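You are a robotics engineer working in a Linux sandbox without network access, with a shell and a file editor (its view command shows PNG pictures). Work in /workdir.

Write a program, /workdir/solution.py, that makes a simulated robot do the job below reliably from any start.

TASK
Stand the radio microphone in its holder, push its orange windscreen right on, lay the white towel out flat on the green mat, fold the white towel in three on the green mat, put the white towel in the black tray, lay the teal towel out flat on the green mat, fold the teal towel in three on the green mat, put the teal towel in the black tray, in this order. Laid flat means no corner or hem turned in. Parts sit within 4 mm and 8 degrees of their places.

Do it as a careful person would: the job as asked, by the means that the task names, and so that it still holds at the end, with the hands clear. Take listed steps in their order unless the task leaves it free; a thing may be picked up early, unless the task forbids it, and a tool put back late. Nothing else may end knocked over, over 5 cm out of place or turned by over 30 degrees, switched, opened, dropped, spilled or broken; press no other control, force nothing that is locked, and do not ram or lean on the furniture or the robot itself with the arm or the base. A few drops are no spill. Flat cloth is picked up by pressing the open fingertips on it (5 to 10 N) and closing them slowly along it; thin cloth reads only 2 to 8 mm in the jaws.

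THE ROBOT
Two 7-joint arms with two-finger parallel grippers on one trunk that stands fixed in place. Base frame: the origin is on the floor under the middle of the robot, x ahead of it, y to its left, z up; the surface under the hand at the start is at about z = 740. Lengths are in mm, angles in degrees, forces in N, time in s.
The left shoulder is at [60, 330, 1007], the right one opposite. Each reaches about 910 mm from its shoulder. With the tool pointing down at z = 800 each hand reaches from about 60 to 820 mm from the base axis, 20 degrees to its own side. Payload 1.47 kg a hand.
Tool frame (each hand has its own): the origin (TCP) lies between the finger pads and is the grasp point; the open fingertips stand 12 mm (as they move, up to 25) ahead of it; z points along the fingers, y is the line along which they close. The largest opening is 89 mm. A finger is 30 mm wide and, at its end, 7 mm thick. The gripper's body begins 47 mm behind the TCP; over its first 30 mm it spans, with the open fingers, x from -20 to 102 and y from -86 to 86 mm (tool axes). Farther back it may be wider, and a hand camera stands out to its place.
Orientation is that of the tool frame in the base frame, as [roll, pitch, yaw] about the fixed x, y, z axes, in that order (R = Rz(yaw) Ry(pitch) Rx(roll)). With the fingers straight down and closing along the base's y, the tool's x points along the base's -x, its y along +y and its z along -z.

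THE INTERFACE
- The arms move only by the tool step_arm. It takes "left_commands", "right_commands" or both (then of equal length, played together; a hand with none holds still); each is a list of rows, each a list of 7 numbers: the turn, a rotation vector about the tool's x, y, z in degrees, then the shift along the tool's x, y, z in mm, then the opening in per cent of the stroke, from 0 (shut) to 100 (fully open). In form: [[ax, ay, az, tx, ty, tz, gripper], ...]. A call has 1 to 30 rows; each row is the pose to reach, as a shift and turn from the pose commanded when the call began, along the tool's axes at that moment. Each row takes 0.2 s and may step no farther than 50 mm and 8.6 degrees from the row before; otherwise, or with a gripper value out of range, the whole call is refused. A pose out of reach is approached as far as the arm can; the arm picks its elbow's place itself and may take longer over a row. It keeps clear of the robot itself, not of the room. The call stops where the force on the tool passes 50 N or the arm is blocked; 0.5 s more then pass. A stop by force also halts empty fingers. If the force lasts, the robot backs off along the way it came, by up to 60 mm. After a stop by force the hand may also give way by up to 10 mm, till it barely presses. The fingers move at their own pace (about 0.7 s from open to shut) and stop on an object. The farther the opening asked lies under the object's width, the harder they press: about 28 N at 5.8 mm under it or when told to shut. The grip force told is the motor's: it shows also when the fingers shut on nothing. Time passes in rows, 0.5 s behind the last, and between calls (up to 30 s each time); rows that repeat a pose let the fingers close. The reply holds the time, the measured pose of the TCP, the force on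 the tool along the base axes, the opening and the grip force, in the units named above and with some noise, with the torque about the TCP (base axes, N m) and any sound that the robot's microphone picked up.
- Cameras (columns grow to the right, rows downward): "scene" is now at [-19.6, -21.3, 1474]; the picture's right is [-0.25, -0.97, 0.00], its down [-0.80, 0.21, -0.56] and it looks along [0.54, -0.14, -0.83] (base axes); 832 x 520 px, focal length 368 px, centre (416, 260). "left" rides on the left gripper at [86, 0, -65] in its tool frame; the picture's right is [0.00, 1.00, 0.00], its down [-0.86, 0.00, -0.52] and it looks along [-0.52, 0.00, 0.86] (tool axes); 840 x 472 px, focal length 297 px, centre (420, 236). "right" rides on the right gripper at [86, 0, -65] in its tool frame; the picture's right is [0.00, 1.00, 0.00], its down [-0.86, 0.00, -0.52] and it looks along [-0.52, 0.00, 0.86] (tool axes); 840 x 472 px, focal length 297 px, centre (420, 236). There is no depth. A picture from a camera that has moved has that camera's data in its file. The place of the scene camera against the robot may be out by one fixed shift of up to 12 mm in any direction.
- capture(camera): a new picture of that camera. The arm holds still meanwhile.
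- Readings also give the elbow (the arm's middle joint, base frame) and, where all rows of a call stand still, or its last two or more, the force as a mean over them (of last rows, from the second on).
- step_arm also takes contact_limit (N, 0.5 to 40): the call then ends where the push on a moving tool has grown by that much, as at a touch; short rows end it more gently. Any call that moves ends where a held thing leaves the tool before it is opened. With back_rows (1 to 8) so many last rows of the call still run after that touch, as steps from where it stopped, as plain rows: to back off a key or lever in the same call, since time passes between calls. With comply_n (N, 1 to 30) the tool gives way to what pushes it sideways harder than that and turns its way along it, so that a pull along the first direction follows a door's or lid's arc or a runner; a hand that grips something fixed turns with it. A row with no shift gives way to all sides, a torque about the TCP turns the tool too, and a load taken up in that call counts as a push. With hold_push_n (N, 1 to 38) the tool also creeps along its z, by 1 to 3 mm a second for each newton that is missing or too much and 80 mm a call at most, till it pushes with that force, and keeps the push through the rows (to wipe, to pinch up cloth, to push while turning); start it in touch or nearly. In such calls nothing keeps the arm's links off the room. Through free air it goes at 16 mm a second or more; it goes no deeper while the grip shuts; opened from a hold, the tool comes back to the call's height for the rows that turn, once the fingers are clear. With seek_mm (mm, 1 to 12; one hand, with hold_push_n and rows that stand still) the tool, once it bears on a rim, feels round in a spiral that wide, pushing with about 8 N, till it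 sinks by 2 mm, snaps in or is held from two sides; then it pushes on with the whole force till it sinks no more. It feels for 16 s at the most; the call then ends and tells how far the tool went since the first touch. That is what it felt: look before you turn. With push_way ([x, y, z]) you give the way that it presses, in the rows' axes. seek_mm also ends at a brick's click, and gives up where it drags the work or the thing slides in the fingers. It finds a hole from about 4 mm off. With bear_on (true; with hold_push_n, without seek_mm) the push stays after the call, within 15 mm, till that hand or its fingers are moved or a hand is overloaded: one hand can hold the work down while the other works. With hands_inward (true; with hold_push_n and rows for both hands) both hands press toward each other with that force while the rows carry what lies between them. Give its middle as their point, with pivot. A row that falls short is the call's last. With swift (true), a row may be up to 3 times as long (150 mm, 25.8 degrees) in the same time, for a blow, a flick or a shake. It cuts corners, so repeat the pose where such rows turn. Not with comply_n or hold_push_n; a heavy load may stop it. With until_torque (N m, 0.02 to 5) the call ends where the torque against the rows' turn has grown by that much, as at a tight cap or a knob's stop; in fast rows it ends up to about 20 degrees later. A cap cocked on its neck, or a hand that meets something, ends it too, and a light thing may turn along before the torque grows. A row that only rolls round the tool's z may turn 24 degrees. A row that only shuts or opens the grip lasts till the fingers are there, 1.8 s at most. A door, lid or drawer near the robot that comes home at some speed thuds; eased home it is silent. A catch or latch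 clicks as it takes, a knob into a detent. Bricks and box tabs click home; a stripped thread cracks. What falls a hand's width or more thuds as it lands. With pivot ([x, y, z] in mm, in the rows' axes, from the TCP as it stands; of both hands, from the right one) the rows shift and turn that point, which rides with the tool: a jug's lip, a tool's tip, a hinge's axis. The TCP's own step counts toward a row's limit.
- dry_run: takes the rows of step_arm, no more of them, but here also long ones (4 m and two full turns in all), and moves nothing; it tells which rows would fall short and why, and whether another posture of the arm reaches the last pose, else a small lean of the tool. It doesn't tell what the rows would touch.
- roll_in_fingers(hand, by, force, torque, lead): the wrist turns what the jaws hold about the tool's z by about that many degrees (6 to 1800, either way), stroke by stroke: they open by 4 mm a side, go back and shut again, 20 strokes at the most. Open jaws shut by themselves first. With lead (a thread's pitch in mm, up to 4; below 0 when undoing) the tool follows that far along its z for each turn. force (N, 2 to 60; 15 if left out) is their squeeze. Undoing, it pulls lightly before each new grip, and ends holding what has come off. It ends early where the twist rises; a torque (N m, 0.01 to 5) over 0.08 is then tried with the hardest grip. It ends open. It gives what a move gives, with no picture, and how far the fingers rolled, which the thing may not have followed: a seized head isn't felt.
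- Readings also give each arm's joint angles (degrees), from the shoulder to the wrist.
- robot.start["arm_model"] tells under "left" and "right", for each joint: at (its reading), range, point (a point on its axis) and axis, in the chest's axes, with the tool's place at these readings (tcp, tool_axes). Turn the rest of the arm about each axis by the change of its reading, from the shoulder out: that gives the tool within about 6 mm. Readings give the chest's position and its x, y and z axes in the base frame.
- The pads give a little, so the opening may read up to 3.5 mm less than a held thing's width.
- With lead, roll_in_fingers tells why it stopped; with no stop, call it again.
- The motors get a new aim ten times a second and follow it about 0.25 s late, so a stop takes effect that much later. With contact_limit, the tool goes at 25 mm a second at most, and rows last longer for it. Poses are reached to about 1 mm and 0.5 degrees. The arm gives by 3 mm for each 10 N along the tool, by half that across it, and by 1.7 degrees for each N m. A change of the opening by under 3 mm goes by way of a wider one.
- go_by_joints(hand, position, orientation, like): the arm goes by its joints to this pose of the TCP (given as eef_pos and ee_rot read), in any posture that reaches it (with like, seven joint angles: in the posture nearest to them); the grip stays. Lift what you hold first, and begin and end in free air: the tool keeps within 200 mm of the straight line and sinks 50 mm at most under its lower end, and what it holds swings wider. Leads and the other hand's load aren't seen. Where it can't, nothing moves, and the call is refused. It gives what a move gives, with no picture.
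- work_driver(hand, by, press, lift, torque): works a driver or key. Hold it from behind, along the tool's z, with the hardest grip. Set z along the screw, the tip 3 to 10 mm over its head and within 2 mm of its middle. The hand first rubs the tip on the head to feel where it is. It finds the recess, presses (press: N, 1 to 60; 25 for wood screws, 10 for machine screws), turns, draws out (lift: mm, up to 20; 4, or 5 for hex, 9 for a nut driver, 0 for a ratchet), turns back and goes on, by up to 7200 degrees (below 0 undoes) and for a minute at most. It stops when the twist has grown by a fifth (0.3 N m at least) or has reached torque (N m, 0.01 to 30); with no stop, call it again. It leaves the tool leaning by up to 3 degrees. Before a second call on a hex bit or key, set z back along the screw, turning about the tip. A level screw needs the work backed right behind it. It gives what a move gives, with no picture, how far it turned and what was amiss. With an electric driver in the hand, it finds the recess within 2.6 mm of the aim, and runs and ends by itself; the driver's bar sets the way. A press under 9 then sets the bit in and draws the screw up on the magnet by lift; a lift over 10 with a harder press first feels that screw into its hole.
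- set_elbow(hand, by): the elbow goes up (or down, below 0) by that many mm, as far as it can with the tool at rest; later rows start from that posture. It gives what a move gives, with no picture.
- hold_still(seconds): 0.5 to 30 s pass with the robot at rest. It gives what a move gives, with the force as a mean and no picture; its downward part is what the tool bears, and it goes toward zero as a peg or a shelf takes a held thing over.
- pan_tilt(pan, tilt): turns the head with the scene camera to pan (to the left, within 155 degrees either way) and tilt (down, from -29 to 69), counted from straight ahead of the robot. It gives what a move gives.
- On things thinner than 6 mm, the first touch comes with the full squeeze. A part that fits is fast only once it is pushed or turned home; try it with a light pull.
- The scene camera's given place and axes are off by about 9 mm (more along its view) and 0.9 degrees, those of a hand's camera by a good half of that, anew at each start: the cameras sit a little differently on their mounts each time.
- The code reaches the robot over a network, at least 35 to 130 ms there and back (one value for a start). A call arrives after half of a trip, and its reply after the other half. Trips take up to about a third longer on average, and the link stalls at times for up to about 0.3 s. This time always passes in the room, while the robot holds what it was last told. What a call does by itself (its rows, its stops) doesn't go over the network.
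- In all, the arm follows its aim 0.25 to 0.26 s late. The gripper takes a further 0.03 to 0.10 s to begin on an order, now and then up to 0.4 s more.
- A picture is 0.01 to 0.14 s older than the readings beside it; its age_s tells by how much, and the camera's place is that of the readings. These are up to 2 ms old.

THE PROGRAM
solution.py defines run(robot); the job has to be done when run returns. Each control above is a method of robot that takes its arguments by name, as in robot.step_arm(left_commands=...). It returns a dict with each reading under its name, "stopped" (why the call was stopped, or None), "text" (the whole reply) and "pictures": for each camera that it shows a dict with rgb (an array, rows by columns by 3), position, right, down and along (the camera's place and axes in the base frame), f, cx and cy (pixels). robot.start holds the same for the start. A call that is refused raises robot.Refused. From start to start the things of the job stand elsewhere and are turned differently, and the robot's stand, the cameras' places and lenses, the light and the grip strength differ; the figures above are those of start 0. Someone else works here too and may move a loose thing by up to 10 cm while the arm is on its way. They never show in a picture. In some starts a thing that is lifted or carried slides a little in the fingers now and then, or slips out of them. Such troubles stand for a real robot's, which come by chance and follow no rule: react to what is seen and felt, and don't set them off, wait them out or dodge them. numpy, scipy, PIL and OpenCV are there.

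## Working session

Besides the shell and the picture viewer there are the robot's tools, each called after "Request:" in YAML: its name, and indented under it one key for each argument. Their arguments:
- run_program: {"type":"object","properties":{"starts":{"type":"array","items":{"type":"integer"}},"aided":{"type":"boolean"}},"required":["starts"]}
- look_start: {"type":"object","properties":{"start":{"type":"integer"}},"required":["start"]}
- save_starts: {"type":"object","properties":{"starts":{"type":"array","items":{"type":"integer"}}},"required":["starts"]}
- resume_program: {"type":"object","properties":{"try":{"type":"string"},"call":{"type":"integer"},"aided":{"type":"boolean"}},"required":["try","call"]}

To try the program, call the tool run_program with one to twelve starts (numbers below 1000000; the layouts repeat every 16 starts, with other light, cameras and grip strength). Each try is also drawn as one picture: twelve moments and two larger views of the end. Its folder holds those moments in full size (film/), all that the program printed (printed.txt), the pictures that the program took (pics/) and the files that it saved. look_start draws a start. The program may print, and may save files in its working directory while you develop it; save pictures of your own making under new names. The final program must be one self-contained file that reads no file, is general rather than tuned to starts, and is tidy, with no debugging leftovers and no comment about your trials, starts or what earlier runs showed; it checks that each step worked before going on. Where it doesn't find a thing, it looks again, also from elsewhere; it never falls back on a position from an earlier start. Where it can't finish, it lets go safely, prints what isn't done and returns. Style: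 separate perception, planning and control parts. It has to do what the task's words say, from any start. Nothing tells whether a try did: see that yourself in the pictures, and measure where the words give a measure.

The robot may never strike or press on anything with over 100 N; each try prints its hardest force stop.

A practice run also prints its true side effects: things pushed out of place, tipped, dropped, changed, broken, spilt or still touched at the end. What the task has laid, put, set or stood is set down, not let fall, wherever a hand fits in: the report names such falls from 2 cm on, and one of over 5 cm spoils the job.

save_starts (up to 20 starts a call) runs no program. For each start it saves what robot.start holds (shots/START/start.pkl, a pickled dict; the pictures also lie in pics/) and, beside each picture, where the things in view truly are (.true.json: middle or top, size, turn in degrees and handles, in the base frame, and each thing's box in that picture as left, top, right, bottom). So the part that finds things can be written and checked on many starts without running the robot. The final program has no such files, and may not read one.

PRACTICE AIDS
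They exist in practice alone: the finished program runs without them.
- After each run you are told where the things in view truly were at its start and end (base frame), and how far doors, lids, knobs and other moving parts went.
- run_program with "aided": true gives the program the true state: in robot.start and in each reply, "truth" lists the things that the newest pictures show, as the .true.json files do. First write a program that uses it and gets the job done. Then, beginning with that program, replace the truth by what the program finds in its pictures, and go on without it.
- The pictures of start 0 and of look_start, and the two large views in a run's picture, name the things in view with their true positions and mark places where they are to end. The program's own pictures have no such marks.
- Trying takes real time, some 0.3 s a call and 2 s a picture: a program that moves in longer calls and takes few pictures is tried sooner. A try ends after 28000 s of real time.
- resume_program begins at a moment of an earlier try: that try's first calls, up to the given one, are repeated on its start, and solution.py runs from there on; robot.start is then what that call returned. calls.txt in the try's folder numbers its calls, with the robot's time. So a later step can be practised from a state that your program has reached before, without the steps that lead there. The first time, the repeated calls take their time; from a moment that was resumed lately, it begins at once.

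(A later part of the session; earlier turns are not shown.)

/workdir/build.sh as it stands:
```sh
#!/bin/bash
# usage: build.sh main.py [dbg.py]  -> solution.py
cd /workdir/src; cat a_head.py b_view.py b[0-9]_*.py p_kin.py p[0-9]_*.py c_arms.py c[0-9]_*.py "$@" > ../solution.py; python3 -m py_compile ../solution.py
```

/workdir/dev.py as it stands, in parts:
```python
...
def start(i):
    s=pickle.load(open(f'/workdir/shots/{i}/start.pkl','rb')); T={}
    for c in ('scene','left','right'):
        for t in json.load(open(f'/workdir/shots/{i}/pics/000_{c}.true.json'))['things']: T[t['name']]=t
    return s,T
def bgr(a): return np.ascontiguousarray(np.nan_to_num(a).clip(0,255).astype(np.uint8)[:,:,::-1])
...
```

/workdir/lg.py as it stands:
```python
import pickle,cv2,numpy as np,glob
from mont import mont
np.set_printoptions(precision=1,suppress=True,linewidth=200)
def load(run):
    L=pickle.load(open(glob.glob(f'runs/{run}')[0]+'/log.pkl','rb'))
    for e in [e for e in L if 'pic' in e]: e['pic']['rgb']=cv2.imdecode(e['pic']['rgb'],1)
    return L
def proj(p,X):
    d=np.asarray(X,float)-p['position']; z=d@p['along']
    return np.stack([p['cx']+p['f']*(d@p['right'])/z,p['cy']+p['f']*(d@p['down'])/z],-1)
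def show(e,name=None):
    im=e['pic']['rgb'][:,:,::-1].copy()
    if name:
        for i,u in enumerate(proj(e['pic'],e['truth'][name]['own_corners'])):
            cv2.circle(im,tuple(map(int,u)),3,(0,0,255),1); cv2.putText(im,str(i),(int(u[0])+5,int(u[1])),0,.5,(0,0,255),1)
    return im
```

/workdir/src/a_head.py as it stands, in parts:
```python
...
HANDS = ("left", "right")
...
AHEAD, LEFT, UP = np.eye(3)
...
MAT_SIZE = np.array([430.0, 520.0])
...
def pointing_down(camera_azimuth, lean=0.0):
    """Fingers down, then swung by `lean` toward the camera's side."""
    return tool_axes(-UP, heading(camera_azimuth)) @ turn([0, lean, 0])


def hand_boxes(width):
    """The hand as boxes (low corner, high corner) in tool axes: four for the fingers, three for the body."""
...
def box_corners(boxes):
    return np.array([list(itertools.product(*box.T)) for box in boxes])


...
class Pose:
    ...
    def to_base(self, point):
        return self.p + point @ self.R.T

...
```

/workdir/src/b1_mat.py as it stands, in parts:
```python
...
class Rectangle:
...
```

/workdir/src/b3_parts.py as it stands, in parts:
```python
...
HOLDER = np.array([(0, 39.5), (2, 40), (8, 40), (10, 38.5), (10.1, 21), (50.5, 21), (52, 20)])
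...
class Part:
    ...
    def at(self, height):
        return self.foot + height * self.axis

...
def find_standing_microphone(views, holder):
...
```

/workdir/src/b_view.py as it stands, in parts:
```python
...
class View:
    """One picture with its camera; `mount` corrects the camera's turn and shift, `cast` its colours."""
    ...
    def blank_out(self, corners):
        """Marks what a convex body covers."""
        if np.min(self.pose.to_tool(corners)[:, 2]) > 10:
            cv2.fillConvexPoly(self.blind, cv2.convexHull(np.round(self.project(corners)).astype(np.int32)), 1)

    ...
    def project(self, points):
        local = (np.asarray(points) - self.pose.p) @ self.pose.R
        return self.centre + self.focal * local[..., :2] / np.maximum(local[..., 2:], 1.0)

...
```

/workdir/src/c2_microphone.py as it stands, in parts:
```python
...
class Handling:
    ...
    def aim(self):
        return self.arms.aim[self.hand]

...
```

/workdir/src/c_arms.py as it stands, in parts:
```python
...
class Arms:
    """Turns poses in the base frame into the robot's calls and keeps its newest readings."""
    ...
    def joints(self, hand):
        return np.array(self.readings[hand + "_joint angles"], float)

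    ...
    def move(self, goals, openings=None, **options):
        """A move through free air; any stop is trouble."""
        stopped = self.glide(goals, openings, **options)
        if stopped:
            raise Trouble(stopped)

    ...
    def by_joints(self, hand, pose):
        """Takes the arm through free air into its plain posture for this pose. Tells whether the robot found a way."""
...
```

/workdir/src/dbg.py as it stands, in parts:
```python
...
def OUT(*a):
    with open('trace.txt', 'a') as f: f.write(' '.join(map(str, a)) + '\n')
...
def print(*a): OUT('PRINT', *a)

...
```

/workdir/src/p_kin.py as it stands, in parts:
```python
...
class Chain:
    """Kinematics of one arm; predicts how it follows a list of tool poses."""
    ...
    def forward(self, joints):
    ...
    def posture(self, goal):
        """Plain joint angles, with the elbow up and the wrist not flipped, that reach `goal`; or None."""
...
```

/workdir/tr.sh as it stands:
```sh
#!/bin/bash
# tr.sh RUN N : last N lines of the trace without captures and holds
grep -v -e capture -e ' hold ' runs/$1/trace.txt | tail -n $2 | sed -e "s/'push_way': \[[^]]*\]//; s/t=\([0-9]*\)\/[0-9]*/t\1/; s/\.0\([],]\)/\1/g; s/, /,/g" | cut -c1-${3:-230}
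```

Request:
run_program:
  starts: [18,19,21,23,25,28,29,30]
  aided: true

```text
start 18: the program ran to its end; ended at 173 s after 116 calls; force stops 0; side effects: none; picture: runs/011_start18/film.png
truly, at the start (base frame, mm): microphone holder middle [736.0, -153.0, 775.0], turned -86.0 degrees; radio microphone middle [666.0, -120.0, 764.0], turned 180.0 degrees; foam windscreen middle [830.0, -15.0, 765.0], turned -49.0 degrees; white towel middle [418.0, -517.0, 762.0], its own corners [[500.0, -508.0, 769.0], [415.0, -479.0, 742.0], [475.0, -439.0, 743.0], [370.0, -658.0, 750.0]], 26% lying open; green mat top [425.0, -120.0, 740.0], turned 90.0 degrees; stage tray top [384.0, 380.0, 744.0], turned -95.0 degrees; teal towel middle [309.0, -751.0, 754.0], its own corners [[393.0, -809.0, 743.0], [322.0, -743.0, 742.0], [168.0, -621.0, 739.0], [265.0, -895.0, 743.0]], 48% lying open; vocal board middle [705.0, -120.0, 747.0], turned -90.0 degrees; black tray middle [384.0, 380.0, 752.0], turned -95.0 degrees
truly, at the end (base frame, mm): microphone holder middle [736.0, -153.0, 775.0], turned -86.0 degrees; radio microphone middle [736.0, -153.0, 858.0], turned -8.0 degrees; foam windscreen middle [736.0, -153.0, 941.0], turned -84.0 degrees; white towel middle [418.0, -517.0, 762.0], its own corners [[500.0, -508.0, 769.0], [415.0, -479.0, 742.0], [475.0, -439.0, 743.0], [370.0, -658.0, 750.0]], 26% lying open; green mat top [425.0, -120.0, 740.0], turned 90.0 degrees; stage tray top [384.0, 380.0, 744.0], turned -95.0 degrees; teal towel middle [309.0, -751.0, 754.0], its own corners [[393.0, -809.0, 743.0], [322.0, -743.0, 742.0], [168.0, -621.0, 739.0], [265.0, -895.0, 743.0]], 48% lying open

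start 19: the program ran to its end; ended at 155 s after 105 calls; force stops 0; side effects: none; picture: runs/011_start19/film.png
truly, at the start (base frame, mm): microphone holder middle [764.0, -246.0, 773.0], turned -169.0 degrees; radio microphone middle [666.0, -120.0, 764.0], turned 180.0 degrees; foam windscreen middle [769.0, -47.0, 777.0], turned 125.0 degrees; white towel middle [401.0, -515.0, 763.0], its own corners [[483.0, -507.0, 767.0], [397.0, -490.0, 743.0], [450.0, -447.0, 766.0], [372.0, -652.0, 744.0]], 25% lying open; green mat top [425.0, -120.0, 740.0], turned 90.0 degrees; stage tray top [334.0, 337.0, 744.0], turned -89.0 degrees; teal towel middle [410.0, -824.0, 755.0], its own corners [[499.0, -863.0, 743.0], [427.0, -801.0, 743.0], [252.0, -723.0, 743.0], [401.0, -947.0, 774.0]], 45% lying open; vocal board middle [705.0, -120.0, 747.0], turned -90.0 degrees; blue t-shirt middle [795.0, -614.0, 800.0], its own corners (two of the hem, then the upper outer ends) [[705.0, -589.0, 746.0], [752.0, -605.0, 745.0], [689.0, -636.0, 760.0], [722.0, -653.0, 745.0]], the middle of its top edge [828.0, -633.0, 842.0], 9% lying open; black tray middle [334.0, 337.0, 752.0], turned -89.0 degrees
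truly, at the end (base frame, mm): microphone holder middle [764.0, -280.0, 766.0], turned -172.0 degrees; radio microphone middle [764.0, -279.0, 849.0], turned 1.0 degrees; foam windscreen middle [764.0, -279.0, 932.0], turned 108.0 degrees; white towel middle [401.0, -515.0, 763.0], its own corners [[483.0, -507.0, 767.0], [397.0, -490.0, 743.0], [450.0, -447.0, 766.0], [372.0, -652.0, 744.0]], 25% lying open; green mat top [425.0, -120.0, 740.0], turned 90.0 degrees; stage tray top [334.0, 337.0, 744.0], turned -89.0 degrees; teal towel middle [410.0, -824.0, 755.0], its own corners [[499.0, -863.0, 743.0], [427.0, -801.0, 743.0], [252.0, -723.0, 743.0], [401.0, -947.0, 774.0]], 45% lying open; black tray middle [334.0, 337.0, 752.0], turned -89.0 degrees

start 21: the program ran to its end; ended at 178 s after 119 calls; force stops 0; side effects: none; picture: runs/011_start21/film.png
truly, at the start (base frame, mm): microphone holder middle [738.0, -189.0, 775.0], turned -77.0 degrees; radio microphone middle [666.0, -117.0, 764.0], turned 166.0 degrees; foam windscreen middle [811.0, -82.0, 773.0], turned 159.0 degrees; white towel middle [400.0, -492.0, 763.0], its own corners [[481.0, -483.0, 767.0], [395.0, -467.0, 743.0], [450.0, -424.0, 766.0], [379.0, -630.0, 745.0]], 25% lying open; green mat top [425.0, -70.0, 740.0], turned 90.0 degrees; stage tray top [373.0, 439.0, 744.0], turned -106.0 degrees; teal towel middle [341.0, -711.0, 756.0], its own corners [[434.0, -751.0, 743.0], [360.0, -692.0, 742.0], [182.0, -614.0, 743.0], [330.0, -859.0, 743.0]], 47% lying open; vocal board middle [704.0, -127.0, 747.0], turned -104.0 degrees
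truly, at the end (base frame, mm): microphone holder middle [738.0, -189.0, 775.0], turned -77.0 degrees; radio microphone middle [738.0, -190.0, 858.0], turned 9.0 degrees; foam windscreen middle [500.0, -27.0, 768.0], turned -175.0 degrees; white towel middle [400.0, -492.0, 763.0], its own corners [[481.0, -483.0, 767.0], [395.0, -467.0, 743.0], [450.0, -424.0, 766.0], [379.0, -630.0, 745.0]], 25% lying open; green mat top [425.0, -70.0, 740.0], turned 90.0 degrees; stage tray top [373.0, 439.0, 744.0], turned -106.0 degrees; teal towel middle [341.0, -711.0, 756.0], its own corners [[434.0, -751.0, 743.0], [360.0, -692.0, 742.0], [182.0, -614.0, 743.0], [330.0, -859.0, 743.0]], 47% lying open

start 23: the program ran to its end; ended at 629 s after 388 calls; force stops 0; side effects: none; picture: runs/011_start23/film.png
truly, at the start (base frame, mm): microphone holder middle [762.0, -276.0, 775.0], turned -83.0 degrees; radio microphone middle [663.0, -160.0, 764.0], turned 175.0 degrees; foam windscreen middle [769.0, 50.0, 769.0], turned -90.0 degrees; white towel middle [356.0, -576.0, 762.0], its own corners [[465.0, -589.0, 758.0], [364.0, -542.0, 742.0], [416.0, -517.0, 748.0], [311.0, -686.0, 743.0]], 28% lying open; green mat top [425.0, -170.0, 740.0], turned 90.0 degrees; stage tray top [331.0, 280.0, 744.0], turned -91.0 degrees; teal towel middle [454.0, -820.0, 756.0], its own corners [[550.0, -844.0, 743.0], [467.0, -798.0, 742.0], [284.0, -750.0, 743.0], [472.0, -963.0, 743.0]], 45% lying open; black tray middle [331.0, 280.0, 752.0], turned -91.0 degrees
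truly, at the end (base frame, mm): microphone holder middle [744.0, -261.0, 775.0], turned -82.0 degrees; radio microphone middle [744.0, -260.0, 858.0], turned 1.0 degrees; foam windscreen middle [492.0, -135.0, 764.0], turned 24.0 degrees; white towel middle [356.0, -576.0, 762.0], its own corners [[465.0, -589.0, 758.0], [364.0, -542.0, 742.0], [416.0, -517.0, 748.0], [311.0, -686.0, 743.0]], 28% lying open; green mat top [425.0, -170.0, 740.0], turned 90.0 degrees; stage tray top [331.0, 280.0, 744.0], turned -91.0 degrees; teal towel middle [454.0, -820.0, 756.0], its own corners [[550.0, -844.0, 743.0], [467.0, -798.0, 742.0], [284.0, -750.0, 743.0], [472.0, -963.0, 743.0]], 45% lying open; black tray middle [331.0, 280.0, 752.0], turned -91.0 degrees

start 25: the program ran to its end; ended at 179 s after 118 calls; force stops 0; side effects: none; picture: runs/011_start25/film.png
truly, at the start (base frame, mm): microphone holder middle [732.0, -182.0, 774.0], turned -90.0 degrees; radio microphone middle [663.0, -63.0, 764.0], turned -180.0 degrees; foam windscreen middle [842.0, -123.0, 768.0], turned 10.0 degrees; white towel middle [318.0, -477.0, 763.0], its own corners [[409.0, -521.0, 766.0], [324.0, -448.0, 742.0], [384.0, -419.0, 747.0], [253.0, -605.0, 745.0]], 27% lying open; green mat top [425.0, -70.0, 740.0], turned 90.0 degrees; stage tray top [335.0, 373.0, 744.0], turned -89.0 degrees; teal towel middle [449.0, -779.0, 757.0], its own corners [[549.0, -793.0, 743.0], [460.0, -753.0, 743.0], [304.0, -670.0, 753.0], [509.0, -858.0, 757.0]], 33% lying open; black tray middle [335.0, 373.0, 752.0], turned -89.0 degrees; vocal board middle [702.0, -62.0, 747.0], turned -90.0 degrees
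truly, at the end (base frame, mm): microphone holder middle [747.0, -143.0, 775.0], turned -94.0 degrees; radio microphone middle [746.0, -143.0, 858.0], turned 13.0 degrees; foam windscreen middle [746.0, -143.0, 941.0], turned 9.0 degrees; white towel middle [318.0, -477.0, 763.0], its own corners [[409.0, -521.0, 766.0], [324.0, -448.0, 742.0], [384.0, -419.0, 747.0], [253.0, -605.0, 745.0]], 27% lying open; green mat top [425.0, -70.0, 740.0], turned 90.0 degrees; stage tray top [335.0, 373.0, 744.0], turned -89.0 degrees; teal towel middle [449.0, -779.0, 757.0], its own corners [[549.0, -793.0, 743.0], [460.0, -753.0, 743.0], [304.0, -670.0, 753.0], [509.0, -858.0, 757.0]], 33% lying open; black tray middle [335.0, 373.0, 752.0], turned -89.0 degrees

start 28: the program ran to its end; ended at 253 s after 175 calls; force stops 0; side effects: none; picture: runs/011_start28/film.png
truly, at the start (base frame, mm): microphone holder middle [737.0, -137.0, 774.0], turned 97.0 degrees; radio microphone middle [657.0, -18.0, 764.0], turned -177.0 degrees; foam windscreen middle [869.0, -25.0, 768.0], turned 103.0 degrees; white towel middle [342.0, -405.0, 764.0], its own corners [[441.0, -429.0, 747.0], [344.0, -376.0, 742.0], [403.0, -354.0, 760.0], [277.0, -535.0, 746.0]], 26% lying open; green mat top [425.0, -20.0, 740.0], turned 90.0 degrees; stage tray top [415.0, 494.0, 744.0], turned -87.0 degrees; teal towel middle [389.0, -742.0, 757.0], its own corners [[490.0, -763.0, 743.0], [407.0, -715.0, 743.0], [252.0, -635.0, 752.0], [392.0, -847.0, 790.0]], 39% lying open; black tray middle [415.0, 494.0, 752.0], turned -87.0 degrees
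truly, at the end (base frame, mm): microphone holder middle [739.0, -175.0, 766.0], turned 89.0 degrees; radio microphone middle [738.0, -175.0, 849.0], turned 10.0 degrees; foam windscreen middle [738.0, -175.0, 932.0], turned 87.0 degrees; white towel middle [342.0, -405.0, 764.0], its own corners [[441.0, -429.0, 747.0], [344.0, -376.0, 742.0], [403.0, -354.0, 760.0], [277.0, -535.0, 746.0]], 26% lying open; green mat top [425.0, -20.0, 740.0], turned 90.0 degrees; stage tray top [415.0, 494.0, 744.0], turned -87.0 degrees; teal towel middle [389.0, -742.0, 757.0], its own corners [[490.0, -763.0, 743.0], [407.0, -715.0, 743.0], [252.0, -635.0, 752.0], [392.0, -847.0, 790.0]], 39% lying open

start 29: the program ran to its end; ended at 173 s after 122 calls; force stops 0; side effects: none; picture: runs/011_start29/film.png
truly, at the start (base frame, mm): microphone holder middle [798.0, -85.0, 773.0], turned -122.0 degrees; radio microphone middle [671.0, -11.0, 764.0], turned 177.0 degrees; foam windscreen middle [727.0, 168.0, 764.0], turned -54.0 degrees; white towel middle [404.0, -424.0, 762.0], its own corners [[506.0, -424.0, 761.0], [411.0, -390.0, 742.0], [479.0, -375.0, 757.0], [273.0, -517.0, 748.0]], 33% lying open; green mat top [425.0, -20.0, 740.0], turned 90.0 degrees; stage tray top [335.0, 430.0, 744.0], turned -90.0 degrees; teal towel middle [358.0, -650.0, 756.0], its own corners [[448.0, -686.0, 743.0], [375.0, -631.0, 743.0], [196.0, -567.0, 743.0], [354.0, -795.0, 743.0]], 45% lying open; black tray middle [335.0, 430.0, 752.0], turned -90.0 degrees; vocal board middle [711.0, -13.0, 747.0], turned -93.0 degrees
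truly, at the end (base frame, mm): microphone holder middle [829.0, -86.0, 766.0], turned -125.0 degrees; radio microphone middle [829.0, -86.0, 849.0], turned 11.0 degrees; foam windscreen middle [829.0, -86.0, 932.0], turned 3.0 degrees; white towel middle [404.0, -424.0, 762.0], its own corners [[506.0, -424.0, 761.0], [411.0, -390.0, 742.0], [479.0, -375.0, 757.0], [273.0, -517.0, 748.0]], 33% lying open; green mat top [425.0, -20.0, 740.0], turned 90.0 degrees; stage tray top [335.0, 430.0, 744.0], turned -90.0 degrees; teal towel middle [358.0, -650.0, 756.0], its own corners [[448.0, -686.0, 743.0], [375.0, -631.0, 743.0], [196.0, -567.0, 743.0], [354.0, -795.0, 743.0]], 45% lying open; black tray middle [335.0, 430.0, 752.0], turned -90.0 degrees

start 30: the program ran to its end; ended at 169 s after 117 calls; force stops 0; side effects: none; picture: runs/011_start30/film.png
truly, at the start (base frame, mm): microphone holder middle [762.0, -209.0, 775.0], turned 68.0 degrees; radio microphone middle [653.0, -129.0, 764.0], turned -175.0 degrees; foam windscreen middle [848.0, -103.0, 768.0], turned 142.0 degrees; white towel middle [417.0, -500.0, 763.0], its own corners [[522.0, -518.0, 759.0], [412.0, -475.0, 742.0], [467.0, -426.0, 770.0], [401.0, -642.0, 745.0]], 27% lying open; green mat top [425.0, -120.0, 740.0], turned 90.0 degrees; stage tray top [448.0, 395.0, 744.0], turned -91.0 degrees; teal towel middle [425.0, -779.0, 756.0], its own corners [[509.0, -817.0, 743.0], [428.0, -770.0, 742.0], [291.0, -714.0, 743.0], [427.0, -918.0, 743.0]], 41% lying open; vocal board middle [692.0, -126.0, 747.0], turned -85.0 degrees; blue t-shirt middle [795.0, -614.0, 800.0], its own corners (two of the hem, then the upper outer ends) [[705.0, -588.0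, 746.0], [753.0, -605.0, 745.0], [689.0, -636.0, 760.0], [722.0, -653.0, 745.0]], the middle of its top edge [829.0, -632.0, 842.0], 9% lying open; laundry tub middle [785.0, -613.0, 780.0], turned -90.0 degrees
truly, at the end (base frame, mm): microphone holder middle [745.0, -208.0, 775.0], turned 67.0 degrees; radio microphone middle [745.0, -208.0, 858.0], turned 7.0 degrees; foam windscreen middle [745.0, -208.0, 941.0], turned 137.0 degrees; white towel middle [417.0, -500.0, 763.0], its own corners [[522.0, -518.0, 759.0], [412.0, -475.0, 742.0], [467.0, -426.0, 770.0], [401.0, -642.0, 745.0]], 27% lying open; green mat top [425.0, -120.0, 740.0], turned 90.0 degrees; stage tray top [448.0, 395.0, 744.0], turned -91.0 degrees; teal towel middle [425.0, -779.0, 756.0], its own corners [[509.0, -817.0, 743.0], [428.0, -770.0, 742.0], [291.0, -714.0, 743.0], [427.0, -918.0, 743.0]], 41% lying open; black tray middle [448.0, 395.0, 752.0], turned -91.0 degrees
```

```bash
cd /workdir; for s in 18 19 21 23 25 28 29 30; do echo "== $s snaps $(grep -c snap runs/011_start$s/trace.txt)"; grep -E 'PRINT|EXC|REFUSED|missing|LINE|out of reach|seek' runs/011_start$s/trace.txt | cut -c1-170 | sed 's/exp.seen.base.again//' | uniq -c | head -12; done; ./tr.sh 011_start21 16; ./tr.sh 011_start23 20
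```

```text
== 18 snaps 1
      1 PRINT Setting up the microphone: stopped in row 9 (right hand): the held thing left the tool; the commanded pose is now the measured one; trying again.
      1 #71 go_by_joints REFUSED it found no way there; nothing moved
      1 >> LINE  [ 0.9 -0.9  0.6] t0 [ 0.9 -0.9  0.6] t0 [-0.2 -0.5 -0.1] t0
      1 >> LINE  [ 1.6  0.7 -1.7] t0 [ 1.6  0.7 -1.7] t0 [-0.1 -0.1  0.4] t0
== 19 snaps 1
      1 #51 go_by_joints REFUSED it found no way there; nothing moved
      1 >> LINE  [-0.6 -0.1 -0.9] t0 [-0.6 -0.1 -0.9] t0 [-0.   1.   1.6] t0
      1 >> LINE  [-0.5  0.7  0.1] t0 [-0.5  0.7  0.1] t0 [-0.4 -0.   1.5] t0
== 21 snaps 0
      1 #50 go_by_joints REFUSED it found no way there; nothing moved
      1 >> LINE  [0.3 0.9 0.2] t0 [0.3 0.9 0.2] t0 [ 1.2 -1.9 -0.1] t0
      1 >> LINE  [-0.3  0.9  0.4] t0 [ 0.1 -1.1 -0.3] t0 [ 1.2 -1.9 -0.1] t0
      1 PRINT Setting up the microphone: the fingers shut on nothing; trying again.
      4 missing ['microphone']
      1 EXC survey:1700 < _work_until:1765 < stand:1770 < run:2050 < run:2095 <run_path>.Trouble: not in sight: microphone
== 23 snaps 0
      1 #73 go_by_joints REFUSED it found no way there; nothing moved
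      1 >> LINE  [ 0.7 -0.4 -0.2] t1 [ 0.7 -0.4 -0.2] t1 [ 0.5  0.1 -0.6] t0
      1 #102 go_by_joints REFUSED it found no way there; nothing moved
      1 #105 step7 t=153/243  R [724.3, -261.5, 1006.6] q111,-85,-90,121,-175,46,92 f[0.6, -0.2, -0.5] gap 50.0/27 right hand out of reach, approached as far as the arm can: row 
      1 PRINT Setting up the microphone: the right hand fell short; trying again.
      1 #132 go_by_joints REFUSED it found no way there; nothing moved
      1 #135 step7 t=200/322  R [720.0, -260.1, 1008.8] q111,-82,-91,122,-175,46,96 f[0.2, 1.2, -0.3] gap 48.9/28 right hand out of reach, approached as far as the arm can: row 6
      1 PRINT Setting up the microphone: the right hand fell short; trying again.
      1 #162 go_by_joints REFUSED it found no way there; nothing moved
      1 #165 step7 t=248/405  R [718.4, -259.6, 1009.6] q114,-48,-101,121,-175,43,130 f[-0.5, -0.1, 1.2] gap 48.8/28 right hand out of reach, approached as far as the arm can: ro
      1 PRINT Setting up the microphone: the right hand fell short; trying again.
      1 #192 go_by_joints REFUSED it found no way there; nothing moved
== 25 snaps 1
      1 #73 go_by_joints REFUSED it found no way there; nothing moved
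      1 >> LINE  [-0.3  0.  -2.1] t0 [-0.3  0.  -2.1] t0 [-0.7  1.7  0.2] t0
      1 >> LINE  [-0.4  0.8  1.9] t0 [-0.4  0.8  1.9] t0 [-0.   1.2  0.5] t0
== 28 snaps 1
      1 #73 go_by_joints REFUSED it found no way there; nothing moved
      1 >> LINE  [ 0.8 -0.1  0.3] t0 [ 0.8 -0.1  0.3] t0 [-0.2  0.2  0.1] t0
      1 PRINT Setting up the microphone: the part has moved; trying again.
      2 missing ['microphone']
      1 >> LINE  [-1.2  1.  -0.5] t0 [-0.2 -1.1  0.2] t0 [-1.1  0.5  0.3] t0
      4 missing ['windscreen']
      1 EXC survey:1700 < _work_until:1765 < cover:1773 < run:2050 < run:2095 <run_path>.Trouble: not in sight: windscreen
== 29 snaps 1
      1 >> LINE  [ 1.6 -1.1  1.9] t0 [-0.5  0.1 -1.2] t1 [-1.3 -0.8 -0.7] t0
      1 >> LINE  [-0.9  1.1 -1.6] t0 [-0.9  1.1 -1.6] t0 [-1.3 -0.8 -0.7] t0
      1 >> LINE  [-1.3 -1.4 -1.7] t0 [ 0.1  0.3 -0.5] t0 [-1.3 -1.3 -0. ] t0
== 30 snaps 1
      1 #72 go_by_joints REFUSED it found no way there; nothing moved
      1 >> LINE  [ 0.1  1.2 -0.8] t0 [-0.2 -0.5 -0.6] t0 [ 0.1 -1.3 -0.6] t0
      1 >> LINE  [-0.1 -0.6  0.6] t1 [-0.1 -0.6  0.6] t1 [ 0.2 -1.1 -0.6] t0
#92 step9 t131  L [401.3,490.3,1061] q-11,-13,-22,114,11,88,58 f[0,0.6,-0.2] gap 88.3/0 
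#93 step17 t135  R [521.3,-190.6,1053.3] q-5,-26,23,144,-10,19,28 f[0.1,0.1,0.7] gap 88.8/0 
#98 step17 t141  L [480.5,176.5,1106.8] q4,-10,6,107,19,80,97 f[-0.7,0,0.2] gap 88.3/0 R [480.3,-316.7,1106.1] q-12,-10,3,106,19,87,79 f[0,0.1,-0.2] gap 88.8/0 
missing ['microphone']
#99 step9 t144  R [398.2,-628,1062] q-30,6,-20,94,14,95,40 f[-0.9,0.5,0] gap 88.8/0 
#100 step17 t148  L [520.2,129.7,1052] q5,-20,20,139,-29,23,50 f[0.2,-0.2,0.4] gap 88.3/0 
#105 step17 t154  L [480.1,177.7,1106.4] q5,-10,5,108,19,80,97 f[1.4,0.7,0.1] gap 88.3/0 R [480.6,-319.6,1104.8] q-11,-10,2,106,19,87,79 f[0.1,0.5,0.4] gap 88.8/0 
missing ['microphone']
#106 step9 t156  L [399.6,490.5,1063.5] q-11,-13,-21,114,11,88,57 f[0.8,0.4,-0.5] gap 88.3/0 
#107 step15 t160  R [454.2,-371.7,1094.3] q-3,-16,-2,113,-1,83,-6 f[0.2,-0.6,-0.4] gap 88.8/0 
#112 step15 t166  L [481.4,175.7,1104.2] q4,-10,7,107,19,80,97 f[0.1,0.9,0.3] gap 88.3/0 R [480.6,-317.2,1105.2] q-11,-10,2,107,19,87,79 f[0,0.4,-0.1] gap 88.8/0 
missing ['microphone']
#113 step9 t169  R [400.9,-631,1059.9] q-29,7,-21,93,15,95,39 f[0,0.2,-0.2] gap 88.8/0 
#114 step15 t172  L [455.5,278.2,1093.1] q8,-16,-1,113,-0,82,8 f[0.1,0.2,0.6] gap 88.3/0 
#119 step15 t178  L [479.4,177.4,1107.1] q3,-10,7,107,20,80,96 f[-0.5,1,-0.1] gap 88.3/0 R [480.3,-316.7,1103.9] q-10,-10,1,107,18,86,80 f[0.4,0.3,0.2] gap 88.8/0 
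EXC survey:1700 < _work_until:1765 < stand:1770 < run:2050 < run:2095 <run_path>.Trouble: not in sight: microphone
#366 step13 t591 {'contact_limit': 6} R [492.2,-133.6,773.9] q23,20,1,127,-1,33,91 f[-0.6,0.6,0] gap 75.5/0 
#367 step4 t592  R [492.2,-133.6,774.3] q23,19,1,128,-1,33,91 f[0.1,-0.1,-0.1] gap 49.6/28 
#369 step9 t596  R [493.1,-133,899.9] q23,6,2,122,0,52,90 f[0.7,0.1,-0.8] gap 49.6/27 
#370 go_by_joints REFUSED it found no way there; nothing moved
#371 step16 t600  R [640,-261.6,1033.1] q41,-3,-34,127,-175,19,175 f[-0.9,-0.2,0] gap 49.1/28 
#372 step7 t602  L [652.2,-20.6,1104.7] q12,21,15,82,30,50,122 f[0.2,0.4,0.3] gap 89.1/0 
#373 step7 t605  R [723.4,-262.4,1008.2] q111,-81,-91,121,-175,46,96 f[1,-0.6,-0.7] gap 49.1/27 right hand out of reach,approached as far as the arm can: row 6 (row 6: joint 5 at its end (1 is at the shoulder); short by 9.0 mm and
PRINT Setting up the microphone: the right hand fell short; trying again.
#375 step1 t607  R [723.1,-262.4,1007.9] q111,-81,-91,121,-176,46,96 f[-0,-0,0.1] gap 49.1/28 
#376 step5 t609  R [639.5,-260,1032.5] q98,-70,-81,136,-145,47,87 f[0.6,-0.2,0.1] gap 49.1/28 
#377 go_b t612  R [492.8,-132.4,900] q26,6,-1,122,0,53,90 f[0.6,0.7,0.8] gap 49.1/27 
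#378 step7 t614  R [492.1,-134.2,815.2] q26,14,-1,127,1,39,89 f[-0.3,-0.2,-0.6] gap 49.1/27 
#379 step4 t616  R [492.5,-133.1,795.5] q26,17,-1,127,1,36,89 f[0.5,0.4,-0.2] gap 49.1/27 
#380 step16 t619 {'contact_limit': 3} R [492.3,-133.5,773.3] q26,20,-1,128,1,33,89 f[-0.5,0.4,0.8] gap 49.1/27 stopped in row 14 (right hand): TOUCH
#381 step3 t620  R [492.2,-133.6,773.2] q26,20,-1,128,1,33,89 f[0,-0.2,0.1] gap 76.1/0 
#382 step9 t623  R [493.4,-133.8,901] q26,5,-1,122,0,52,90 f[0.7,1,0.6] gap 76.1/0 
#383 go_b t625  R [481,-416.6,1105.7] q-21,-5,-0,100,17,92,68 f[0.3,0.3,-0.5] gap 76.1/0 
#384 step7 t628  L [480.5,77.7,1105.8] q9,-4,13,102,19,76,109 f[1.2,-0.2,-0.2] gap 89.1/0 R [479.4,-418.8,1105.9] q-21,-5,-0,100,17,92,68 f[-0.1,0.3,0.1] gap 88.4/0 
>> KIT h [744,-261,775] t0 [ 0.1  0.1 -0.4] t0; m [744,-260,858] t0 [ 0.7  0.1 -0.4] t0; w [492,-135,764] t90 [0.  0.8 1.6] t89;
EXC _work_until:1767 < cover:1773 < run:2050 < run:2095 <run_path>.Trouble: too many tries
```

```bash
cd /workdir && for r in 010_start0 010_start2 010_start9 011_start18 011_start29 011_start19; do echo $r; grep -A1 -B1 -E 'go_b.*(gap [345][0-9]\../2|REFUSED)' runs/$r/trace.txt | sed -e 's/ f\[.*//; s/t=[0-9/]*//' | grep -v '^--'; done; grep -B8 'held thing' runs/011_start18/trace.txt | grep -v capture| cut -c1-200 | head -12; grep -B6 'shut on nothing' runs/011_start21/trace.txt | cut -c1-220; grep -B3 -A8 'has moved' runs/011_start28/trace.txt | grep KIT;  grep KIT runs/011_start28/trace.txt
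```

```text
010_start0
#57 step9   R [724.8, -17.4, 891.4] q26,36,-1,97,-2,7,4
#58 go_b   R [654.1, -273.3, 1030.6] q9,0,-3,124,-5,15,5
#59 step6   R [762.8, -274.9, 1009.0] q6,21,-2,100,-1,19,1
010_start2
#28 step9   R [774.4, -17.0, 890.8] q25,45,-1,82,-1,13,2
#29 go_b   R [495.0, -80.3, 890.0] q32,1,-2,151,0,-12,-0
#30 step6   R [494.8, -80.2, 785.5] q31,23,-1,149,-1,-33,1
#50 step9   R [617.0, -106.3, 890.3] q10,26,6,99,21,52,94
#51 go_b   R [641.3, -156.0, 934.8] q21,25,-3,137,4,-51,-0
#52 step5   R [722.0, -155.7, 905.1] q15,38,-1,119,-1,-47,1
#80 step8   R [502.8, -79.9, 889.5] q27,12,2,115,-1,52,-19
#81 go_b   R [615.4, -154.5, 1022.9] q83,74,-86,141,-3,-71,72
#82 step6   R [724.5, -155.7, 1003.4] q66,78,-81,116,-2,-64,74
010_start9
#49 step9   R [787.8, -122.7, 891.4] q17,40,-1,90,-1,10,3
#50 go_b   R [495.3, -29.9, 889.8] q34,6,-1,146,-6,-11,5
#51 step6   R [495.2, -30.4, 790.1] q35,25,-1,144,0,-29,-0
#71 step9   R [613.6, -60.7, 888.7] q14,28,8,96,20,51,98
#72 go_b   R [656.9, -148.9, 946.9] q20,25,-3,134,3,-49,0
#73 step5   R [737.6, -148.7, 915.3] q16,39,-2,115,-2,-45,3
011_start18
#28 step9   R [773.1, -19.4, 899.2] q25,44,-1,83,-1,13,3
#29 go_b   R [494.4, -79.5, 900.3] q31,-1,-1,151,-0,-11,0
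#30 step8   R [495.6, -80.7, 792.3] q30,22,-0,150,-0,-31,0
#70 step9   R [613.4, -113.7, 900.1] q9,24,7,99,20,53,94
#71 go_by_joints REFUSED it found no way there; nothing moved
#72 step19   R [625.0, -158.4, 947.2] q10,11,12,138,18,-26,-14
#99 step9   R [500.1, -77.1, 900.8] q28,11,2,114,-1,54,-20
#100 go_b   R [630.2, -156.2, 1033.8] q17,11,2,140,6,-48,-5
#101 step7   L [644.3, 87.1, 1103.7] q2,12,12,92,38,56,108
011_start29
#50 step9   R [670.7, 163.9, 900.2] q41,45,-2,80,-2,14,4
#51 go_b   R [493.8, 20.2, 900.0] q36,8,2,140,-3,-8,2
#52 step8   R [494.7, 19.8, 791.8] q40,27,-1,138,-0,-26,1
#72 step9   R [619.9, -11.1, 900.5] q20,31,6,90,19,51,107
#73 go_b   R [717.1, -91.6, 937.0] q28,28,-8,115,3,-17,2
#74 step8   L [691.7, 156.9, 1013.7] q-3,20,13,93,31,49,110
#105 step9   R [500.4, 25.0, 899.7] q37,22,2,100,-1,58,1
#106 go_b   R [723.5, -90.1, 1024.4] q23,27,-2,116,6,-39,-3
#107 step8   L [691.1, 158.3, 1102.1] q-4,16,11,88,38,56,109
011_start19
#50 step9   R [614.2, -119.1, 900.1] q9,24,7,100,21,53,92
#51 go_by_joints REFUSED it found no way there; nothing moved
#52 step18   R [651.4, -281.1, 939.4] q-8,13,15,138,11,-26,-10
#79 step9   R [713.3, -49.1, 899.8] q24,32,-2,104,-2,5,4
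#80 go_b   R [662.7, -278.6, 1033.5] q11,1,-7,122,-1,16,2
#81 step9   L [673.0, -41.9, 1098.7] q9,28,21,73,22,51,127
#42 hold t=60/78 {'seconds': 0.5} L [480.2, 128.2, 1105.9] q2,-8,14,106,20,78,102 f[0.2, 0.2, 0.0] gap 88.7/0 R [666.7, -135.8, 858.4] q7,36,6,88,20,54,91 f[-0.0, -0.0, -0.2] gap 54.3/0 
#46 step4 t=62/84  R [665.0, -126.4, 835.2] q8,38,7,88,20,51,91 f[0.6, -0.6, 0.6] gap 54.3/0 
#47 step13 t=65/87 {'contact_limit': 6} R [664.5, -106.4, 779.4] q10,44,7,88,21,45,90 f[1.0, 1.1, 0.3] gap 54.3/0 
#48 step4 t=67/90  R [664.2, -106.6, 779.5] q10,44,7,89,21,45,90 f[0.4, -0.0, 0.1] gap 29.8/23 
#49 hold t=68/92 {'seconds': 0.5} L [480.2, 128.2, 1105.9] q2,-8,14,106,20,78,102 f[0.1, 0.1, 0.1] gap 88.7/0 R [664.2, -106.6, 779.5] q10,44,7,89,21,45,90 f[0.1, 0.1, 0.1] gap 29.8/23 
#50 step9 t=71/94  R [624.4, -108.3, 885.6] q10,27,7,98,21,52,94 f[0.5, -0.4, -0.2] gap 0.1/20 stopped in row 9 (right hand): the held thing left the tool; the commanded pose is now the measured one
PRINT Setting up the microphone: stopped in row 9 (right hand): the held thing left the tool; the commanded pose is now the measured one; trying again.
#77 capture right [29]
#78 capture scene [30]
#79 step4 t=109/190  L [757.8, 458.0, 860.0] q-12,50,2,62,2,61,-28 f[0.1, 0.7, 0.0] gap 53.4/0 
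#80 step13 t=112/235 {'contact_limit': 6} L [764.4, 456.2, 802.2] q-12,56,2,62,2,56,-28 f[-0.1, -0.9, 3.8] gap 53.4/1 
#81 step4 t=115/287  L [764.1, 455.5, 801.6] q-12,56,2,62,2,56,-28 f[-0.5, -0.3, 3.5] gap 8.4/26 
#82 hold t=116/305 {'seconds': 0.5} L [764.1, 455.5, 801.6] q-12,56,2,62,2,56,-28 f[-0.1, -0.1, 3.2] gap 8.4/26 R [482.2, -318.4, 1105.4] q-10,-10,1,106,19,87,80 f[0.0, 0.3, -0.0] gap 88.8/0 
PRINT Setting up the microphone: the fingers shut on nothing; trying again.
>> KIT h [737.0, -137.0, 774.0] t12 [ 0.3  0.9 -0.6] t11; m [657.0, -18.0, 764.0] t90 [-0.4  0.7 -0.6] t90; w [869.0, -25.0, 768.0] t0 [-0.5 -0.  -0.2] t0;
>> KIT h [739.0, -175.0, 766.0] t0 [-0.4  0.6  0.4] t0; m [657.0, -18.0, 764.0] t90 [-0.8  1.  -0.2] t90; w [869.0, -25.0, 768.0] t0 [-0.9  0.2  0.1] t0;
>> KIT h [739.0, -175.0, 766.0] t0 [-0.2  0.2  0.1] t0; m [657.0, -18.0, 764.0] t90 [-0.6  0.7 -0.6] t90; w [498.0, 24.0, 768.0] t0 [-0.8 -0.3  0.3] t0;
>> KIT h [739.0, -175.0, 766.0] t0 ; m [739.0, -175.0, 910.0] t0 ; w [498.0, 24.0, 768.0] t0 ;
>> KIT h [739.0, -175.0, 766.0] t0 [-0.6  0.1  0.4] t0; m [738.0, -175.0, 849.0] t0 [ 46.4 682.4 -76.5] t87; w [498.0, 24.0, 768.0] t0 [-0.9 -0.3  0.5] t0;
>> KIT h [739.0, -175.0, 766.0] t0 [-0.4  0.1  0.3] t0; m [738.0, -175.0, 849.0] t0 [-1.1  0.5  0.3] t0; w [498.0, 24.0, 768.0] t0 [-0.8 -0.2  0.3] t0;
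>> KIT h [739.0, -175.0, 766.0] t0 ; m [738.0, -175.0, 849.0] t0 ; w [738.0, -173.0, 995.0] t0 ;
```

```bash
cd /workdir && cat > src/e7.py <<'E'
def run(robot):
    a = Arms(robot); P0 = a.aim['right']; h='right'
    def tr(name, P):
        ok = a.by_joints(h, P); OUT('RES', name, ok, a.chain[h].posture(P), a.joints(h) if ok else '')
        if ok: OUT('RES back', a.by_joints(h, P0))
    for x, z, lean in ((635,946,55),(635,946,70),(635,946,62),(635,946,40),(635,946,20),(680,946,55),(720,946,55),(635,1000,55),(635,905,55),(680,946,70),(640,1033,72),(640,1033,87),(690,1033,87)):
        tr((x,z,lean), Pose(np.array([x,-262.,z]), pointing_down(6, lean)))
    a.move({h: Pose(np.array([560,-277.,930]), pointing_down(6, 0))}); P0 = a.aim[h]
    for x, z, lean in ((635,946,55),(635,946,70),(640,1033,72),(640,1033,87)):
        tr(('B',x,z,lean), Pose(np.array([x,-262.,z]), pointing_down(6, lean)))
E
./build.sh e7.py dbg.py; grep -E '^#7[0-4] ' runs/011_start23/trace.txt | cut -c1-100
cat > t8.py <<'E'
from dev import *
import dev,sys
def views(run,ns):
    L=load(run); cal=[e for e in L if e['cam']=='cal'][0]; s,_=start(0); ch={h:Chain(s['arm_model'][h],s['chest position'],s['chest axes']) for h in HANDS}; out=[]
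    for e in L:
        if 'pic' in e and (ns is None or e['n'] in ns):
            v=View(e['cam'],e['pic'],cal['mounts'][e['cam']],cal['casts'][e['cam']]); r=e['read']; v.n=e['n']; v.truth=e['truth']; v.read=r
            for h in HANDS:
                P=Pose(np.array(r[h+'_eef_pos']),Rotation.from_euler('xyz',r[h+'_ee_rot'],degrees=True).as_matrix())
                el,wr,fl=ch[h].forward(np.array(r[h+'_joint angles']))[1][[3,5,6]]; cube=box_corners(np.array([[(-40,)*3,(40,)*3]]))[0]
                for c in [*P.to_base(box_corners(hand_boxes(r[h+'_finger_gap']))),np.vstack([el+cube,wr+cube]),np.vstack([wr+cube,fl+cube])]: v.blank_out(c)
            out.append(v)
    return out,Rectangle(cal['mat'][0],cal['mat'][1],MAT_SIZE)
def crop(v,X,r=90,s=2):
    u=v.project(np.array(X)).astype(int); im=bgr(v.rgb); im[v.blind>0]=im[v.blind>0]*.6+[100,0,0]
    return cv2.resize(np.pad(im,((400,400),(400,400),(0,0)))[u[1]+400-r:u[1]+400+r,u[0]+400-r:u[0]+400+r],None,fx=s,fy=s)
if __name__=='__main__':
    dev.FIT=lambda p,s:print('  ',np.round(p.centre),round(p.tilt),round(s,2))
    rows=[]
    for run,n in (('011_start21',70),('011_start28',89),('011_start28',145)):
        V,mat=views(run,range(n-4,n+3)); V=V[-3:]; print([v.n for v in V]); T=V[-1].truth
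        h=Part(np.array(T['microphone holder']['centre'])-26*UP,UP,HOLDER); print(find_standing_microphone(V,h) is not None)
        rows.append(np.hstack([crop(v,h.at(130)) for v in V]))
    cv2.imwrite('tmp/a.png',np.vstack(rows))
E
grep -B3 KIT runs/011_start21/trace.txt | grep 'capture scene' | tr '\n' ' ';echo; grep -B1 -E 'KIT|missing' runs/011_start28/trace.txt | grep 'capture scene' | tr '\n' ' '
```

```text
#70 step4 t=95/153  R [663.6, -158.6, 778.5] q5,41,7,94,22,43,89 f[-2.0, -0.4, 0.7] gap 29.9/27 
#71 hold t=96/155 {'seconds': 0.5} L [480.7, 78.8, 1105.4] q2,-5,20,102,20,76,108 f[-0.2, 0.0, 0.1] 
#72 step9 t=99/158  R [613.1, -157.9, 899.5] q6,21,6,104,22,51,93 f[-0.7, -0.7, -2.5] gap 29.9/27 
#73 go_by_joints REFUSED it found no way there; nothing moved
#74 step19 t=103/164  R [632.9, -262.6, 946.6] q-25,12,39,141,22,-28,-22 f[0.3, -0.4, -2.5] gap 29.9
#16 capture scene [9] #38 capture scene [15] #57 capture scene [21] #62 capture scene [24] #72 capture scene [27] 
#17 capture scene [9] #39 capture scene [15] #61 capture scene [21] #80 capture scene [27] #90 capture scene [30] #105 capture scene [36] #137 capture scene [48] #147 capture scene [51] 
```

Request:
resume_program:
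  try: "011_start23"
  call: 72

```text
start 23: the program ran to its end; ended at 165 s after 27 calls; force stops 0; side effects: singer mic is still touched; picture: runs/012_start23/film.png
truly, at the start (base frame, mm): microphone holder middle [762.0, -276.0, 775.0], turned -83.0 degrees; radio microphone middle [663.0, -160.0, 764.0], turned 175.0 degrees; foam windscreen middle [769.0, 50.0, 769.0], turned -90.0 degrees; white towel middle [356.0, -576.0, 762.0], its own corners [[465.0, -589.0, 758.0], [364.0, -542.0, 742.0], [416.0, -517.0, 748.0], [311.0, -686.0, 743.0]], 28% lying open; green mat top [425.0, -170.0, 740.0], turned 90.0 degrees; stage tray top [331.0, 280.0, 744.0], turned -91.0 degrees; teal towel middle [454.0, -820.0, 756.0], its own corners [[550.0, -844.0, 743.0], [467.0, -798.0, 742.0], [284.0, -750.0, 743.0], [472.0, -963.0, 743.0]], 45% lying open; black tray middle [331.0, 280.0, 752.0], turned -91.0 degrees
truly, at the end (base frame, mm): microphone holder middle [744.0, -261.0, 775.0], turned -82.0 degrees; radio microphone middle [565.0, -277.0, 915.0], turned -2.0 degrees; foam windscreen middle [495.0, -129.0, 765.0], turned 25.0 degrees; white towel middle [356.0, -576.0, 762.0], its own corners [[465.0, -589.0, 758.0], [364.0, -542.0, 742.0], [416.0, -517.0, 748.0], [311.0, -686.0, 743.0]], 28% lying open; green mat top [425.0, -170.0, 740.0], turned 90.0 degrees; stage tray top [331.0, 280.0, 744.0], turned -91.0 degrees; teal towel middle [454.0, -820.0, 756.0], its own corners [[550.0, -844.0, 743.0], [467.0, -798.0, 742.0], [284.0, -750.0, 743.0], [472.0, -963.0, 743.0]], 45% lying open; vocal board middle [702.0, -163.0, 747.0], turned -95.0 degrees; black tray middle [331.0, 280.0, 752.0], turned -91.0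 degrees
```

```bash
cd /workdir && grep RES runs/012_start23/trace.txt | grep -v 'back True'; sed -i "s/(('011_start21',70),('011_start28',89),('011_start28',145))/(('011_start21',72),('011_start28',90),('011_start28',147))/" t8.py; python3 t8.py
```

```text
RES (635, 946, 55) False [  8.4   9.4  -0.7 141.7   2.9 -26.1  -1.5] 
RES (635, 946, 70) False [  7.8  19.8  -0.4 143.6   1.7 -53.4  -0.4] 
RES (635, 946, 62) False [  8.   13.6  -0.5 143.4   2.1 -38.9  -0.8] 
RES (635, 946, 40) False [  7.5   5.2  -1.2 133.8  -3.6   1.    3.9] 
RES (635, 946, 20) True [  7.    9.3  -0.1 116.2  -0.5  34.5   1.1] [  2.    9.3   5.  116.3  -2.   34.3   2.4]
RES (680, 946, 55) False [  6.9  15.8  -0.4 132.1   1.  -22.9  -0.5] 
RES (720, 946, 55) True [  5.6  21.6   0.2 123.1  -0.4 -19.7   0.2] [  5.4  21.6   0.5 123.2  -0.2 -20.   -0.3]
RES (635, 1000, 55) False [  8.9   1.3  -0.5 140.    6.8 -16.4  -5.1] 
RES (635, 905, 55) False [  8.   16.5  -0.5 141.6   2.1 -33.1  -0.8] 
RES (680, 946, 70) True [  6.6  24.8  -0.2 134.2   0.6 -49.   -0.2] [  7.1  24.8  -0.9 134.2  -0.1 -49.1   0.4]
RES (640, 1033, 72) False [  8.    6.3  -0.5 143.    2.1 -41.4  -1.1] 
RES (640, 1033, 87) True [  7.7  19.1  -0.4 141.3   1.4 -67.4  -0.4] [ 71.4  68.2 -87.4 139.9  -9.9 -71.8  71.7]
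RES (690, 1033, 87) True [  6.4  25.   -0.1 130.7   0.3 -62.7  -0.1] [ 64.7  69.4 -85.  129.   -9.8 -67.4  73.3]
RES ('B', 635, 946, 55) True [  8.4   9.4  -0.7 141.7   2.9 -26.1  -1.5] [  8.9   9.3  -1.6 141.7   2.  -25.9  -0.8]
RES ('B', 635, 946, 70) True [  7.8  19.8  -0.4 143.6   1.7 -53.4  -0.4] [  5.9  19.8   1.5 143.6   1.4 -53.4  -0.8]
RES ('B', 640, 1033, 72) True [  8.    6.3  -0.5 143.    2.1 -41.4  -1.1] [  5.6   6.3   1.7 143.2   1.6 -41.6  -1.1]
RES ('B', 640, 1033, 87) True [  7.7  19.1  -0.4 141.3   1.4 -67.4  -0.4] [ 71.3  68.  -87.5 139.8 -10.2 -71.8  71.7]
[70, 71, 72]
   [ 739. -191.  857.] 0 0.92
True
[88, 89, 90]
False
[145, 146, 147]
False
```

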